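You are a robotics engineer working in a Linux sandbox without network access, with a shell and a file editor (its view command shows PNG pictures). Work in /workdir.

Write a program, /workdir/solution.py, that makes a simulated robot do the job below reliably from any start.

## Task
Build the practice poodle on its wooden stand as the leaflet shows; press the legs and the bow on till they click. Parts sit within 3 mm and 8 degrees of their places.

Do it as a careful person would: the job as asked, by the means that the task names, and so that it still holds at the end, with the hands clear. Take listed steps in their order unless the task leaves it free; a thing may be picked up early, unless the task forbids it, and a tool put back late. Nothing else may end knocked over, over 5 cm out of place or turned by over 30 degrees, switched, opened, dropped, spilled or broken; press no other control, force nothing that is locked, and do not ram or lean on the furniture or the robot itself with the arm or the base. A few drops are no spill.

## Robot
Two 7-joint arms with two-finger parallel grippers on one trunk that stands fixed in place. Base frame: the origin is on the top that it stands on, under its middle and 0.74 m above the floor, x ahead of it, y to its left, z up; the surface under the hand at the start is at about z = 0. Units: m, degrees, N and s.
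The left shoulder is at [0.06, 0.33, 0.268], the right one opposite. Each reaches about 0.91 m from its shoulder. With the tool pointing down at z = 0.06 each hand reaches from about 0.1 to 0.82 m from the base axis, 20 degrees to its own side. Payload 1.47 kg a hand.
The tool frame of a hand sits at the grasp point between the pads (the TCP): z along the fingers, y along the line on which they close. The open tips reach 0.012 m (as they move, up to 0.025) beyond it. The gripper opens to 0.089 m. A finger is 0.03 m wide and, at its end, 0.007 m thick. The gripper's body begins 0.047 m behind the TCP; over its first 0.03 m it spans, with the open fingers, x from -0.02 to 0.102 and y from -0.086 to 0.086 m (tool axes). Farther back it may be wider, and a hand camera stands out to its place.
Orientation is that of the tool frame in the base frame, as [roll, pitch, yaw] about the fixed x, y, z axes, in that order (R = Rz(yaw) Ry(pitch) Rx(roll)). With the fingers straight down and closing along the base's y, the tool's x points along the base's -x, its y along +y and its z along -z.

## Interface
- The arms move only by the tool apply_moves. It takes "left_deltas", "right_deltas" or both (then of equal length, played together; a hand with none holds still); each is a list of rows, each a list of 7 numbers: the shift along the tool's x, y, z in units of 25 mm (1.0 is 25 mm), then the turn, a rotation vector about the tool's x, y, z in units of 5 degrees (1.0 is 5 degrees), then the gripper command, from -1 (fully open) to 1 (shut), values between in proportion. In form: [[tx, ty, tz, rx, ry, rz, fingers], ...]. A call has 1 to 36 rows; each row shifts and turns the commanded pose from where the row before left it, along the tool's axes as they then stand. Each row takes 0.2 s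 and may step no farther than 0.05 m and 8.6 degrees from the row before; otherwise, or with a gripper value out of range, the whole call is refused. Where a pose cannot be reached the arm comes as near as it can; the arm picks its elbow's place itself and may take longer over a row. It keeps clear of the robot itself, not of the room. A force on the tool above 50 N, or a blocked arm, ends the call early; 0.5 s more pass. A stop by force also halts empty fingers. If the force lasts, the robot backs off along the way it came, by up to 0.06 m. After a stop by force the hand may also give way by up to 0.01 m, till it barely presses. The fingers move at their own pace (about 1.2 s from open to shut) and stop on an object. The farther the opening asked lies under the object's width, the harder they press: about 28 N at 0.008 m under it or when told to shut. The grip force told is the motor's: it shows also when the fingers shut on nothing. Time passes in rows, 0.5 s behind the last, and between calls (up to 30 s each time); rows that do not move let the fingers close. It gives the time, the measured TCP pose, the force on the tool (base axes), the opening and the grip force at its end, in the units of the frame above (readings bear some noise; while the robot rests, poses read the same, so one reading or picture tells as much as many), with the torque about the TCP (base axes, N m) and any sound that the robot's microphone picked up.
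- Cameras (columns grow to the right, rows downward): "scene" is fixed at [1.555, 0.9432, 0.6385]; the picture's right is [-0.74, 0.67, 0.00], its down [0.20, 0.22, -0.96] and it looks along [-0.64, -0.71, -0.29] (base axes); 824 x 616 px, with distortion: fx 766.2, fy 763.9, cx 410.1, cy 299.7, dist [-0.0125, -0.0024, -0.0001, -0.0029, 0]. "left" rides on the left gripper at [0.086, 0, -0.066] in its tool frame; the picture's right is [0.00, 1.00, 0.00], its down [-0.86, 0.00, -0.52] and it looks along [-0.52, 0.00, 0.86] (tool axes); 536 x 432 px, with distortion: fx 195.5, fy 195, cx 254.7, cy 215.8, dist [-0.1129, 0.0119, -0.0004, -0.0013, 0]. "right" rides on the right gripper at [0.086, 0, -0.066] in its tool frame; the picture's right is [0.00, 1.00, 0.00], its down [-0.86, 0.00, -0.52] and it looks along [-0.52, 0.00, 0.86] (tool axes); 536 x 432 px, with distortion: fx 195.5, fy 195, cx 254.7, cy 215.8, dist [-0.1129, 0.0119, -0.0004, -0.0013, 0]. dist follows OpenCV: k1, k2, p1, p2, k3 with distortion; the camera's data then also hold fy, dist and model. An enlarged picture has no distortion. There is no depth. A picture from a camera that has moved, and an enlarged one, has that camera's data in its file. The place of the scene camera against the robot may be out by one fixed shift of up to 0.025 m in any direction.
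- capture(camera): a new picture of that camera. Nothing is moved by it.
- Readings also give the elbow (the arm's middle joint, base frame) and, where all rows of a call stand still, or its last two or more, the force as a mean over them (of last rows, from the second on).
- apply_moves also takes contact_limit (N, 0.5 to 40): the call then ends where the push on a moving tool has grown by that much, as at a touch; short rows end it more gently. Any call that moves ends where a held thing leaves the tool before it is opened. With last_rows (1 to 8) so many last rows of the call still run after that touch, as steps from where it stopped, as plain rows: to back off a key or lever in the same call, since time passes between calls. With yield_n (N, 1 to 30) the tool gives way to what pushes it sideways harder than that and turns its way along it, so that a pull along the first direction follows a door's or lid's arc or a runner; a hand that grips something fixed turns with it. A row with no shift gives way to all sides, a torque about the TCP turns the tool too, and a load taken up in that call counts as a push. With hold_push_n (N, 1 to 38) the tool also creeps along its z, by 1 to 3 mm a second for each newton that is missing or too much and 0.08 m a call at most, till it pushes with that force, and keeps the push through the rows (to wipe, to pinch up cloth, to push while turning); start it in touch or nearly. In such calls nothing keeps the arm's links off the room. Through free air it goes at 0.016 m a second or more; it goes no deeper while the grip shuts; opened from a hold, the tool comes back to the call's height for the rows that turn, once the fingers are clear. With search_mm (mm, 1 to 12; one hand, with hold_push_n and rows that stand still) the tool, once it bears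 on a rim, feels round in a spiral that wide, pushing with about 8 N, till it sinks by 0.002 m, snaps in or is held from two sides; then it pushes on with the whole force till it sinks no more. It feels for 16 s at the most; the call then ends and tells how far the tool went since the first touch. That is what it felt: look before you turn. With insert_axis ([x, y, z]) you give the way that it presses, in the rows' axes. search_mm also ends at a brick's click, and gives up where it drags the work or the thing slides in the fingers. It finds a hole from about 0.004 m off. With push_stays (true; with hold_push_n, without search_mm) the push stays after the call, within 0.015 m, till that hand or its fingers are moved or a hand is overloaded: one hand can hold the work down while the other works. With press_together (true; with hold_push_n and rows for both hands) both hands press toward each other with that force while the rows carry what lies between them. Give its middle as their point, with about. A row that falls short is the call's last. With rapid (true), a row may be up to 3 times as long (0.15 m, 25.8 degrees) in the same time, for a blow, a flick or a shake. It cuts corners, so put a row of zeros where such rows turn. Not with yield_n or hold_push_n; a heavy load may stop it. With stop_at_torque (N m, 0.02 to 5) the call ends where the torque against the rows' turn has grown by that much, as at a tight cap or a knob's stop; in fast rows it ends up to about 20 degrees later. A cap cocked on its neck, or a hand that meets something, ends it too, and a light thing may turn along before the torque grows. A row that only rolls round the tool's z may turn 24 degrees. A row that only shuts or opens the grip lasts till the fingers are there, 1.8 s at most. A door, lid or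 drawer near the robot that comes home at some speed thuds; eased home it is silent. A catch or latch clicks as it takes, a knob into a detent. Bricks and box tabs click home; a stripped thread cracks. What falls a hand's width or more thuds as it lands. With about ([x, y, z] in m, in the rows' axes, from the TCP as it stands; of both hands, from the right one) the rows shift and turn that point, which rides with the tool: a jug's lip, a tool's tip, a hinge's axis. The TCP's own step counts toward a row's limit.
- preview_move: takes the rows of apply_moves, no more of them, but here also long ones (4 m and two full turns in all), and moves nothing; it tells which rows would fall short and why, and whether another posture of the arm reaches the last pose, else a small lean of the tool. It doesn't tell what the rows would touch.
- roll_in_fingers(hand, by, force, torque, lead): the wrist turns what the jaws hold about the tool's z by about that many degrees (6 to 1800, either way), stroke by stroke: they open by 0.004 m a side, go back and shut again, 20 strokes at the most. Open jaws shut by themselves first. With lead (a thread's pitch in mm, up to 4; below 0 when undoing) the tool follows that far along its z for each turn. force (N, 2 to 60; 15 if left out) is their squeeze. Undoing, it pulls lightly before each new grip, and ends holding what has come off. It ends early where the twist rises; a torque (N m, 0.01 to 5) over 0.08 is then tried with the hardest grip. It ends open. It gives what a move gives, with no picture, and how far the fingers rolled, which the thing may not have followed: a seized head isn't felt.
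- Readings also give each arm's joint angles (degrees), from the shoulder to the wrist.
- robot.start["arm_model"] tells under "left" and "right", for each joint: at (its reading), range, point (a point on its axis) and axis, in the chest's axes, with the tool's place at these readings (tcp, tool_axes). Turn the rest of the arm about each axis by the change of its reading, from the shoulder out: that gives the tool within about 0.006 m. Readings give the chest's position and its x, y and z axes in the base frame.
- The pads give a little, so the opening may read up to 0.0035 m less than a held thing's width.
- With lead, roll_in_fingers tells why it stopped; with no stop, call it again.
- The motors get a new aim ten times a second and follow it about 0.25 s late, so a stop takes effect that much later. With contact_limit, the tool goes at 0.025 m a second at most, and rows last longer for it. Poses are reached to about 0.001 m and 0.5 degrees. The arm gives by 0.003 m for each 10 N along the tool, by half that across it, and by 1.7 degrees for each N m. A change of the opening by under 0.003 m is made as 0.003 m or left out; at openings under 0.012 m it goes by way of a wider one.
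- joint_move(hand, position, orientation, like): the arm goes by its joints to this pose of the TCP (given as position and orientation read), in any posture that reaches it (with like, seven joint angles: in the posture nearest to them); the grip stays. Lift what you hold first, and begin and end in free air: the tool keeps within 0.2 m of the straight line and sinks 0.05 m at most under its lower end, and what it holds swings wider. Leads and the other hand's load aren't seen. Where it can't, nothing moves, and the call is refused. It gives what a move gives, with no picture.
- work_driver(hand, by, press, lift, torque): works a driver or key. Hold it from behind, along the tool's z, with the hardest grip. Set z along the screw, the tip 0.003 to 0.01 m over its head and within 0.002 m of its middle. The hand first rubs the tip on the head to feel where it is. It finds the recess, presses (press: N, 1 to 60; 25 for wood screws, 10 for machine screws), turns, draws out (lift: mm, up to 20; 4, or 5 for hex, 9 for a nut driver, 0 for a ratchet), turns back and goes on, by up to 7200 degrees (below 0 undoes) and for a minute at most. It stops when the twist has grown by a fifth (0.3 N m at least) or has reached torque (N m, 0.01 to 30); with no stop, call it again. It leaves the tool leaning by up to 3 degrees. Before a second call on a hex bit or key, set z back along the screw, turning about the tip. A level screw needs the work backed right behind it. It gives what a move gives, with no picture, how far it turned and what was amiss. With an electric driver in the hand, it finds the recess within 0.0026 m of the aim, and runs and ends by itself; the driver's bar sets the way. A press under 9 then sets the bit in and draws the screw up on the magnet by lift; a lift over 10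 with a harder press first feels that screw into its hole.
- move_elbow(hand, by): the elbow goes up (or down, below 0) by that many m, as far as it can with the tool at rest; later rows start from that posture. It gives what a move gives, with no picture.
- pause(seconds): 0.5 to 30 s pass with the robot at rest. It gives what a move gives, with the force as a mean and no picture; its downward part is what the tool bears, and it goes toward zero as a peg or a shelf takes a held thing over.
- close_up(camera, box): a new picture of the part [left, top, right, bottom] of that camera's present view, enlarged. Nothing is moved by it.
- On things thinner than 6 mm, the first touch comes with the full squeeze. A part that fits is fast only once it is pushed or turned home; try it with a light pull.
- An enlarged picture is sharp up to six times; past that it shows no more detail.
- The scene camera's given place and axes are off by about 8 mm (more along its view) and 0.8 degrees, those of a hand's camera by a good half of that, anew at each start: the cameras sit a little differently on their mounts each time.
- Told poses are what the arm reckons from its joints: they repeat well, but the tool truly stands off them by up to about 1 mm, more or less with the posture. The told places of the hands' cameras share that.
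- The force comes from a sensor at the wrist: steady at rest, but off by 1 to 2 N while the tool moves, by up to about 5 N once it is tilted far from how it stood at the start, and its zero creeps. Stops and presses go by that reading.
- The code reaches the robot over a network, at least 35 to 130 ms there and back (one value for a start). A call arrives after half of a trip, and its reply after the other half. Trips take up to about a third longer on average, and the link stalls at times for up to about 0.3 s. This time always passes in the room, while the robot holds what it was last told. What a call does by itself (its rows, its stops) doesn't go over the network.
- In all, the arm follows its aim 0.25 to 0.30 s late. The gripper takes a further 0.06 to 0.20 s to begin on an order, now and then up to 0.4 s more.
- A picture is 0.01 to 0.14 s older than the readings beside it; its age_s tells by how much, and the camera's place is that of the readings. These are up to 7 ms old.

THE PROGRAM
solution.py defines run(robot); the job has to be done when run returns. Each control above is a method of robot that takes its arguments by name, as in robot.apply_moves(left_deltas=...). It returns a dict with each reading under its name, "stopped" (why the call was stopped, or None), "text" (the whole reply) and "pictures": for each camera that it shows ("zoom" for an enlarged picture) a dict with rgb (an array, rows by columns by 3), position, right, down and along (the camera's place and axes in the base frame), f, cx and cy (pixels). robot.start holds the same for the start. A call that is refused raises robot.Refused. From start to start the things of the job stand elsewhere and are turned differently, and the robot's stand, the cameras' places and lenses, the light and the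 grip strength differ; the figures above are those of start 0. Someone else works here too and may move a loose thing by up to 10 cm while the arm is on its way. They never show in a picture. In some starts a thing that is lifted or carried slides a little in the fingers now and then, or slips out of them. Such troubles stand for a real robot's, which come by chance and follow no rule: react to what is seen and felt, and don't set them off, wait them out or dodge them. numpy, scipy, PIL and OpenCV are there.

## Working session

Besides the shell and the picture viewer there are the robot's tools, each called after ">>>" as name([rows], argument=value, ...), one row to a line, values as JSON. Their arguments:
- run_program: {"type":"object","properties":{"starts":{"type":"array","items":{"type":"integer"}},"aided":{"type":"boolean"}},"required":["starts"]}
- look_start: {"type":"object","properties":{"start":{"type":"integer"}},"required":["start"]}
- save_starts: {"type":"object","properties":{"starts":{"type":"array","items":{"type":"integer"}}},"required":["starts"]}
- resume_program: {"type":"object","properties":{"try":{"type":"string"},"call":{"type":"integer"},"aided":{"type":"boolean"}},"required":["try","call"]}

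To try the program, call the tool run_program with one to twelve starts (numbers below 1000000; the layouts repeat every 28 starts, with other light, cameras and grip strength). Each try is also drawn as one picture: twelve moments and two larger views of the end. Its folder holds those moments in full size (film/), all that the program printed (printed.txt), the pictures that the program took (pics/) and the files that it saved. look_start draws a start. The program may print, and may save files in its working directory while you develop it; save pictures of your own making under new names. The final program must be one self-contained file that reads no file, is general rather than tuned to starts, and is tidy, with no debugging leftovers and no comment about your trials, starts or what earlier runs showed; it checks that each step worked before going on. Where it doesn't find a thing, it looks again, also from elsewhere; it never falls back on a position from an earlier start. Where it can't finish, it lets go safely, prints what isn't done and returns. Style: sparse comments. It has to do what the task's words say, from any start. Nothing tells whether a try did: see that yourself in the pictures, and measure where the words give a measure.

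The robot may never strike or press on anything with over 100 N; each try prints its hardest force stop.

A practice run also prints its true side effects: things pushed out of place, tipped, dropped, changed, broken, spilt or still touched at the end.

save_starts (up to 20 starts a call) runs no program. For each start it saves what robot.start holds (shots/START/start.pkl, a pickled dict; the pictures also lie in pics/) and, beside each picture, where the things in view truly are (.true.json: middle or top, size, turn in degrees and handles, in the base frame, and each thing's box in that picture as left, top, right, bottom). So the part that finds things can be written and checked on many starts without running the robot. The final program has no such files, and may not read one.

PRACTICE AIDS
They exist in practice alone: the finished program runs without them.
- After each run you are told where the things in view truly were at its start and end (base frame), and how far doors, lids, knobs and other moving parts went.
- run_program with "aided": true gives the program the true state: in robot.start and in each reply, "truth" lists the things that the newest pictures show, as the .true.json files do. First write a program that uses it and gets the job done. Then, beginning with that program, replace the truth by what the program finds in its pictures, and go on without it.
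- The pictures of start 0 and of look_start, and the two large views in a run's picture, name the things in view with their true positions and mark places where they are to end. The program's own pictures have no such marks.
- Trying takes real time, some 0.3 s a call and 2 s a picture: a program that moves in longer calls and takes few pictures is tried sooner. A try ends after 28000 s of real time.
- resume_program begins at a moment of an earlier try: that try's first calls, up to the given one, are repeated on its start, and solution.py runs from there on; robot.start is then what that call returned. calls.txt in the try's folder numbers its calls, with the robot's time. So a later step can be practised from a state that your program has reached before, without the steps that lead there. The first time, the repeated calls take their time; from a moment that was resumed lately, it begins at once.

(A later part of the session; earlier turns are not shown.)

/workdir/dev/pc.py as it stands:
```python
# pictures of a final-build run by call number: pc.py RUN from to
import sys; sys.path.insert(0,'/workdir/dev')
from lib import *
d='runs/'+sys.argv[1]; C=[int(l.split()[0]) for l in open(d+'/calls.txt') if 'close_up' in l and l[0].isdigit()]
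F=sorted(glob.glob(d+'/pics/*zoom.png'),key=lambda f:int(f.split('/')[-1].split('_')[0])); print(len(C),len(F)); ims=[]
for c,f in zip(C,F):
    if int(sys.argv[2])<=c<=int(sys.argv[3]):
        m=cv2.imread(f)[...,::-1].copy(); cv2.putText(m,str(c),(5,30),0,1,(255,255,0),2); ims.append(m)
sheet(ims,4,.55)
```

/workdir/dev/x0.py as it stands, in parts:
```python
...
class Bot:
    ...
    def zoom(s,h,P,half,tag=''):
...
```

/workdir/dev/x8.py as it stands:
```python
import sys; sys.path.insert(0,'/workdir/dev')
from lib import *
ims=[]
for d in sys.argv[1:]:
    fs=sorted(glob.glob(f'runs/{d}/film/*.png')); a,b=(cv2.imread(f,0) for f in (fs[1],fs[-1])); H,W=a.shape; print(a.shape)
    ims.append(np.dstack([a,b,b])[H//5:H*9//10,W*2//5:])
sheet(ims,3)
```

```bash
cd /workdir && cat > dev/fin.py <<'EOF'
import glob, cv2, numpy as np
rows=[];A=[];B=[]
for d in sorted(glob.glob('runs/052_*')):
    F=sorted(glob.glob(d+'/pics/*zoom.png'),key=lambda f:int(f.split('/')[-1].split('_')[0]))
    m=cv2.resize(cv2.imread(F[-1]),(320,260)); cv2.putText(m,d[-4:],(5,25),0,.8,(0,255,255),2); A.append(m)
    e=cv2.imread(sorted(glob.glob(d+'/film/*.png'))[-1]); H,W=e.shape[:2]
    e=cv2.resize(e[H*3//10:H*9//10,W*3//10:],(480,310),interpolation=cv2.INTER_CUBIC); cv2.putText(e,d[-4:],(5,25),0,.8,(0,255,255),2); B.append(e)
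cv2.imwrite('v/bows.png',np.vstack([np.hstack(A[i:i+4]) for i in (0,4,8)]))
cv2.imwrite('v/ends.png',np.vstack([np.hstack(B[i:i+3]) for i in (0,3,6,9)]))
T={
8412:(87.5,"509 -11 527 -60 531 36 487 -58 491 38 510 -11 524 -50 493 -48 507 -82 507 -83 512 40 512 40 513 57 478 42 546 38 512 41"),
8414:(93,"451 76 474 29 469 125 433 27 429 123 452 76 469 39 438 37 455 5 456 5 450 127 450 127 448 144 415 126 484 129 449 128"),
8407:(91,"486 92 507 44 505 139 467 43 465 140 486 92 502 54 471 54 487 21 488 21 485 144 485 144 485 160 452 143 520 144 486 143"),
8404:(83,"466 43 480 -7 492 88 440 -2 452 94 467 43 477 4 447 8 458 -27 458 -27 474 95 473 95 475 111 440 99 507 90 473 94"),
8406:(128,"411 19 457 -6 397 69 425 -31 365 44 411 19 447 -1 423 -19 455 -36 456 -36 380 60 380 60 369 73 352 39 407 80 379 60"),
8421:(144,"481 -55 531 -68 454 -11 507 -100 431 -43 481 -55 521 -65 502 -90 538 -97 538 -98 439 -25 439 -24 426 -15 419 -52 460 3 439 -25"),
8402:(87,"525 4 542 -45 548 51 502 -43 508 53 526 4 538 -34 508 -32 521 -66 522 -66 529 56 528 56 530 72 495 58 563 53 530 56"),
8403:(103,"534 96 565 54 543 147 526 45 504 139 535 97 558 63 528 57 550 28 550 28 523 148 523 147 520 163 490 140 557 154 524 147"),
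8405:(87,"484 61 501 12 506 108 462 14 466 110 485 61 498 22 467 24 481 -10 481 -10 488 112 488 113 488 129 453 114 522 110 487 113"),
8420:(91,"498 96 519 49 517 144 479 48 477 144 498 96 514 58 484 57 499 25 499 25 497 147 497 147 497 163 464 146 532 148 497 147"),
8423:(90,"517 100 537 52 537 147 496 52 497 147 517 99 532 62 502 62 516 29 516 29 517 151 517 151 518 168 484 152 552 151 518 151"),
8426:(85,"522 75 538 26 546 122 498 29 505 124 523 76 535 37 505 39 517 5 517 5 527 128 527 127 528 144 492 130 561 124 526 128")}
N=np.array([(-48,-20),(48,-20),(-48,20),(48,20),(0,0),(-38.2,-15.5),(-38.2,15.5),(-71.3,0),(-71.3,0),(52,0),(52,0),(68,0),(52,34),(52,-34),(52,0)])
for k,(a,s) in T.items():
    p=np.array(s.split(),float).reshape(-1,2); a=np.radians(a); R=np.array([[np.cos(a),-np.sin(a)],[np.sin(a),np.cos(a)]])
    print(k,'worst offset mm',round(np.linalg.norm((p[1:]-p[0])@R-N,axis=1).max(),1))
EOF
python dev/fin.py; cmp solution.py runs/052_start8402/solution.py && echo same-file; python dev/x8.py $(ls runs | grep ^052_) >/dev/null
```

```text
8412 worst offset mm 1.7
8414 worst offset mm 2.0
8407 worst offset mm 1.4
8404 worst offset mm 1.7
8406 worst offset mm 1.8
8421 worst offset mm 1.3
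8402 worst offset mm 2.3
8403 worst offset mm 1.8
8405 worst offset mm 1.8
8420 worst offset mm 1.7
8423 worst offset mm 1.4
8426 worst offset mm 1.9
same-file
```

View /workdir/v/bows.png

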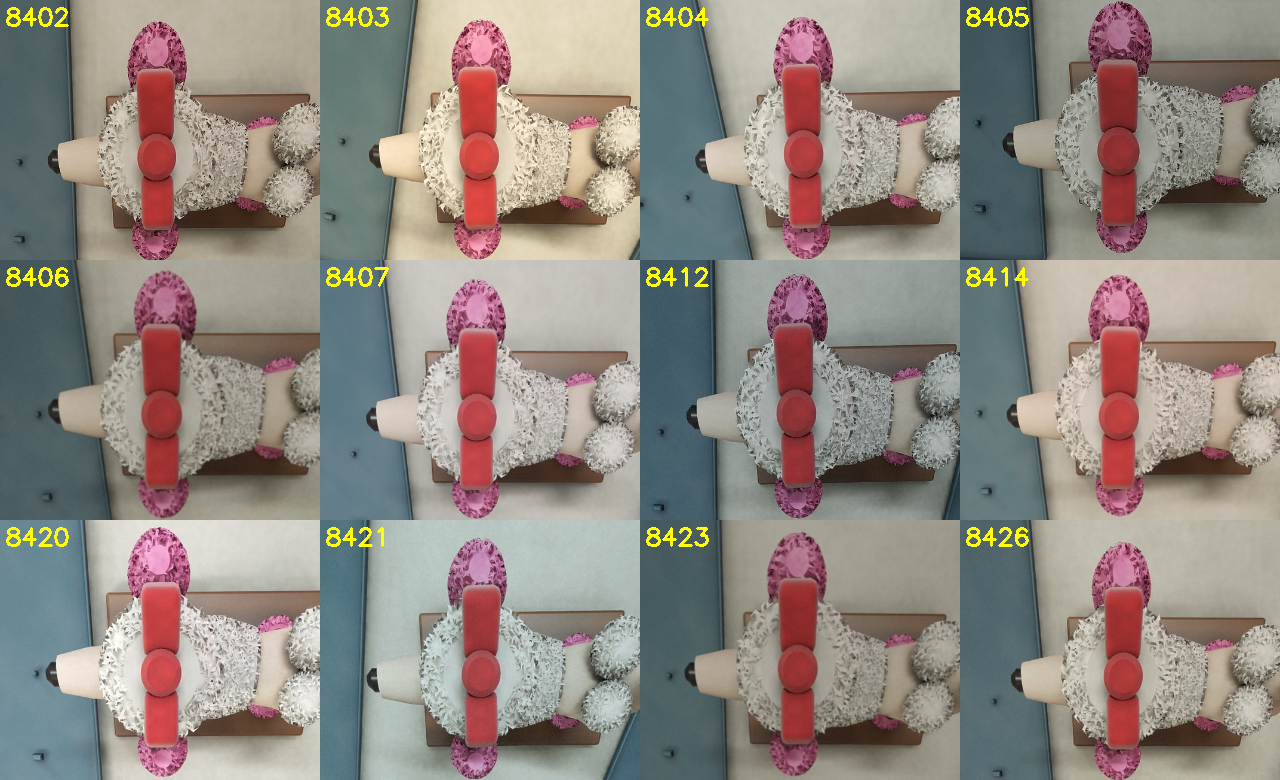

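View /workdir/v/ends.png

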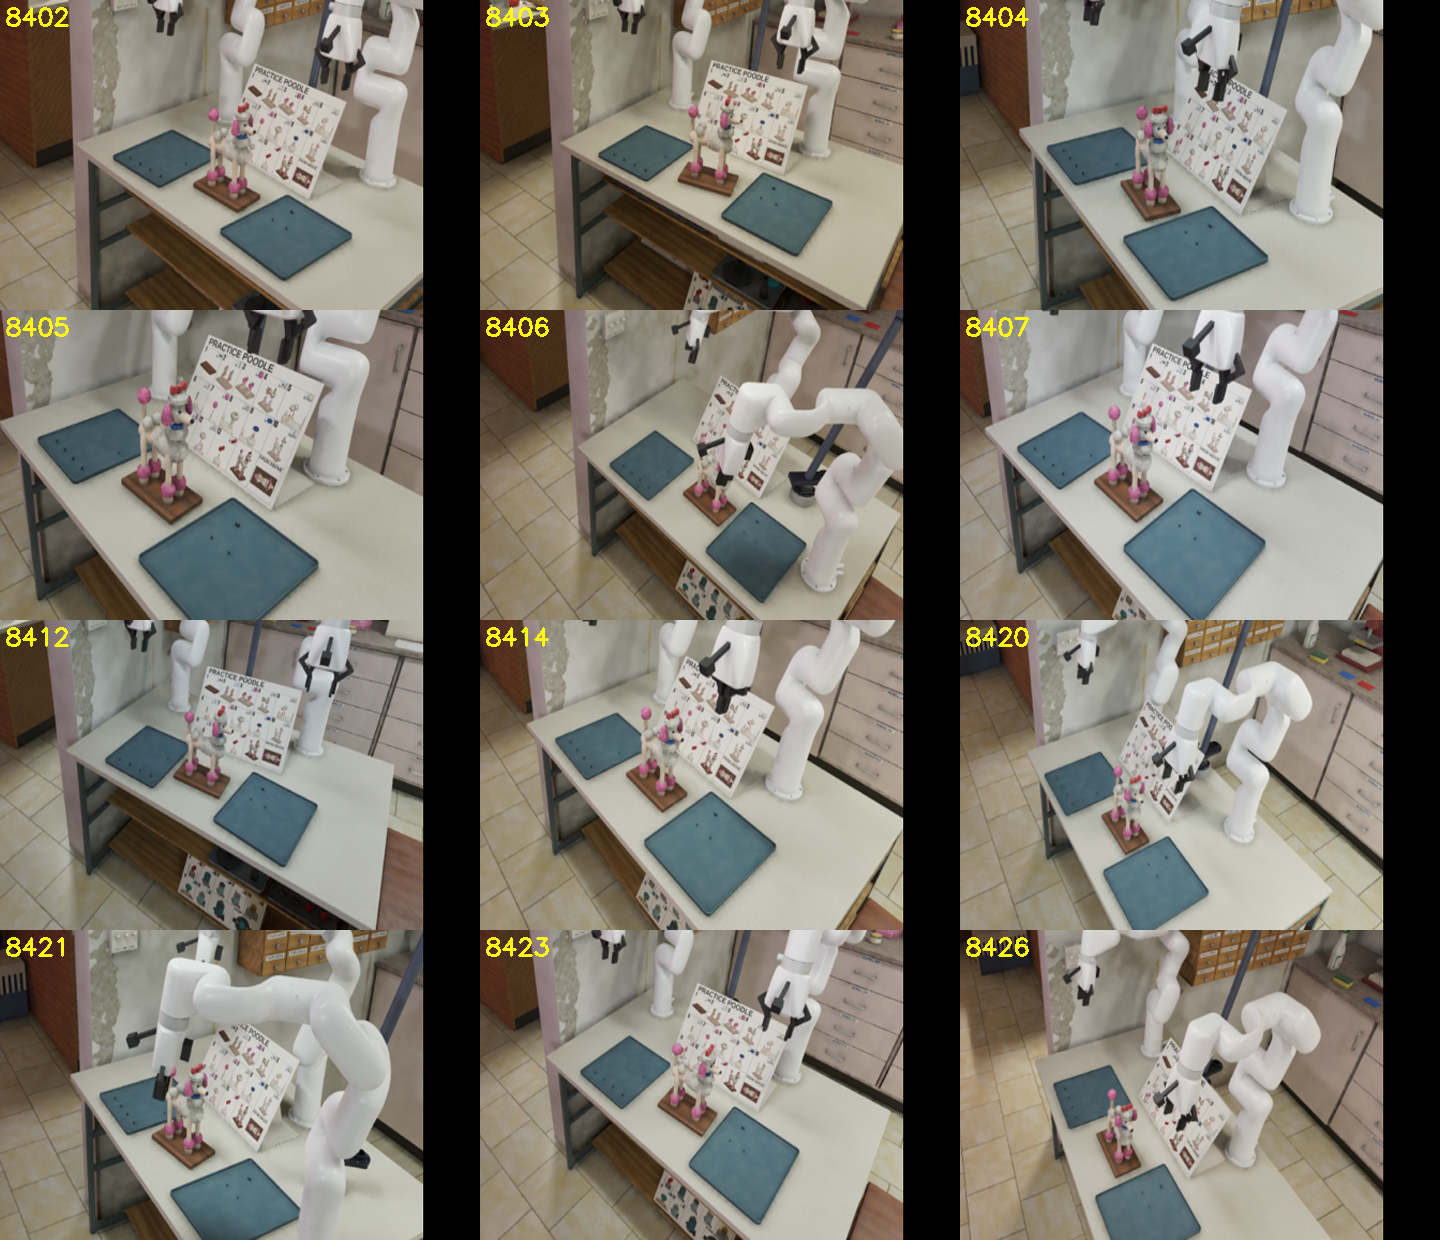

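View /workdir/v/a.png

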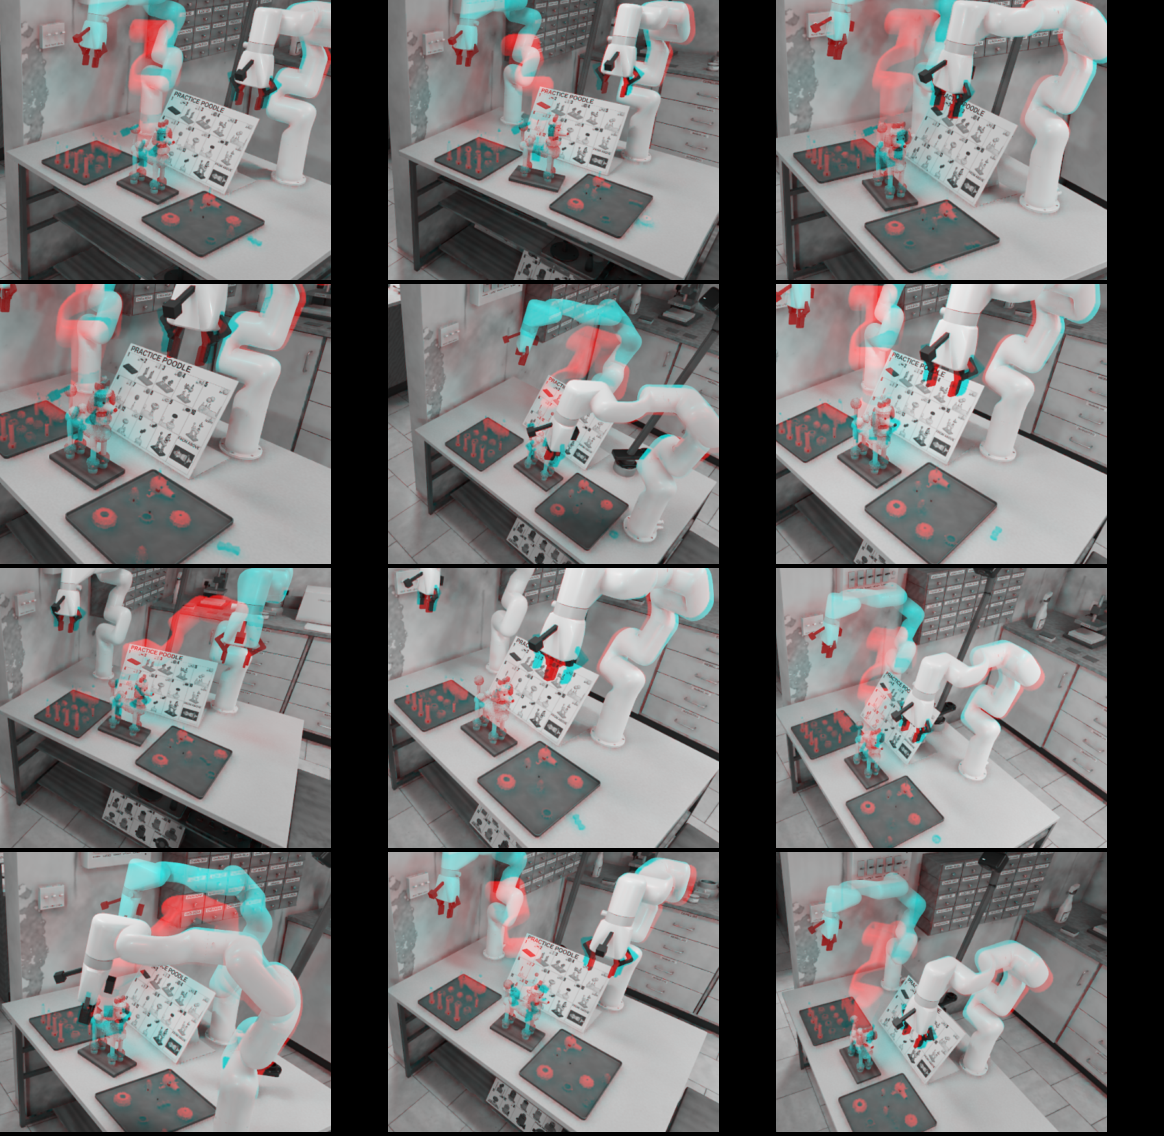

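```bash
cd /workdir && python dev/pc.py 052_start8402 484 530 && cp v/a.png v/h1.png; python dev/pc.py 052_start8420 405 475 && cp v/a.png v/h2.png; python dev/pc.py 052_start8407 252 300 && cp v/a.png v/h3.png; python - <<'EOF'
import cv2
for n in ('h1','h2','h3'):
    m=cv2.imread(f'/workdir/v/{n}.png'); s=min(1,1300/m.shape[0],1300/m.shape[1]); cv2.imwrite(f'/workdir/v/{n}.png',cv2.resize(m,None,fx=s,fy=s,interpolation=cv2.INTER_AREA)); print(m.shape)
EOF
```

```text
177 177
177 177
174 174
(972, 1196, 3)
(1458, 1196, 3)
(1215, 1196, 3)
```

View /workdir/v/h1.png

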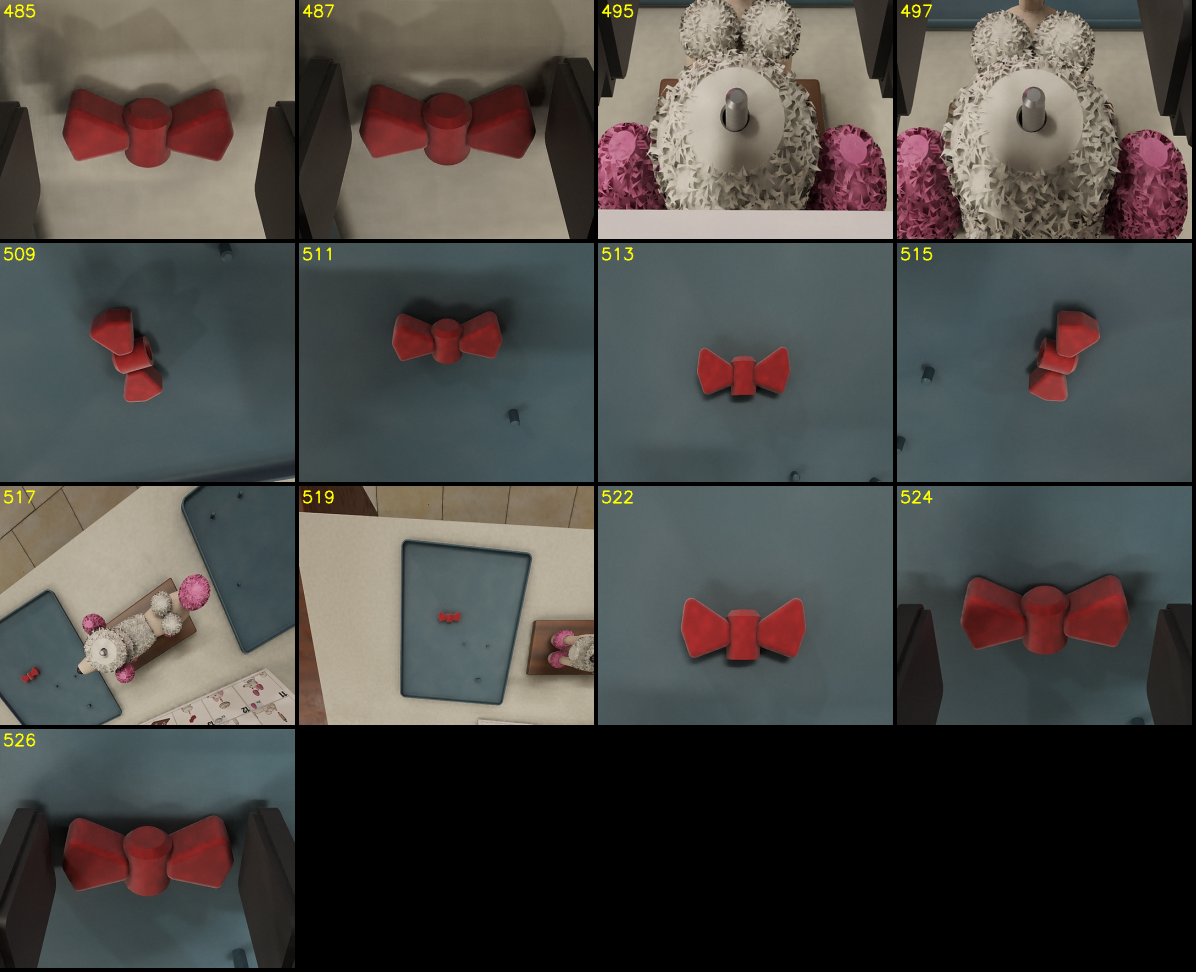

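View /workdir/v/h2.png

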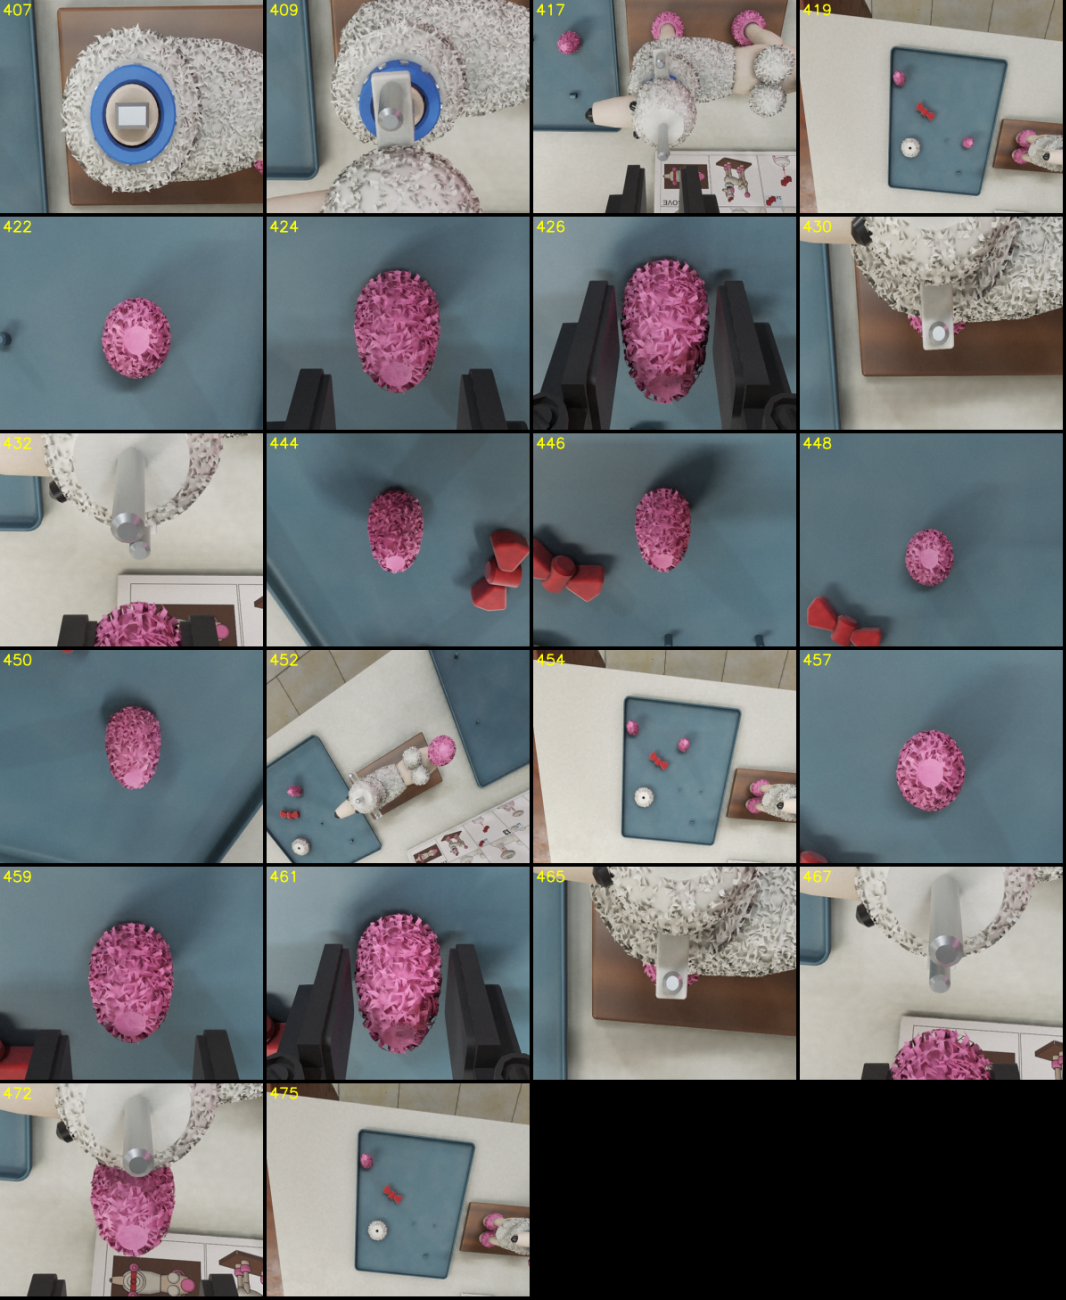

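View /workdir/v/h3.png

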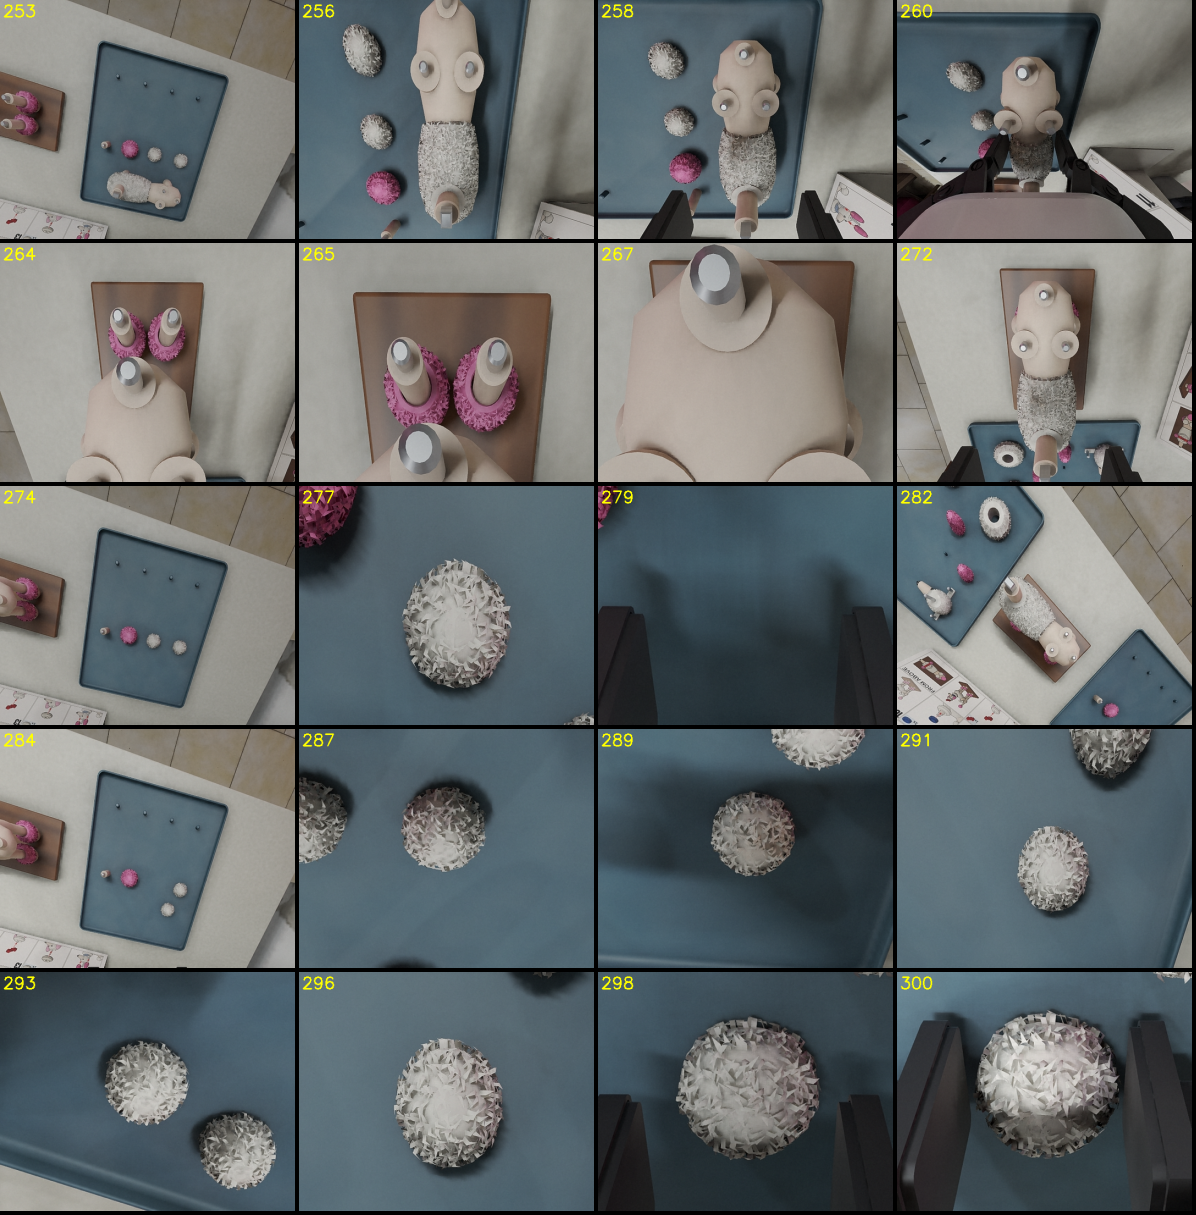

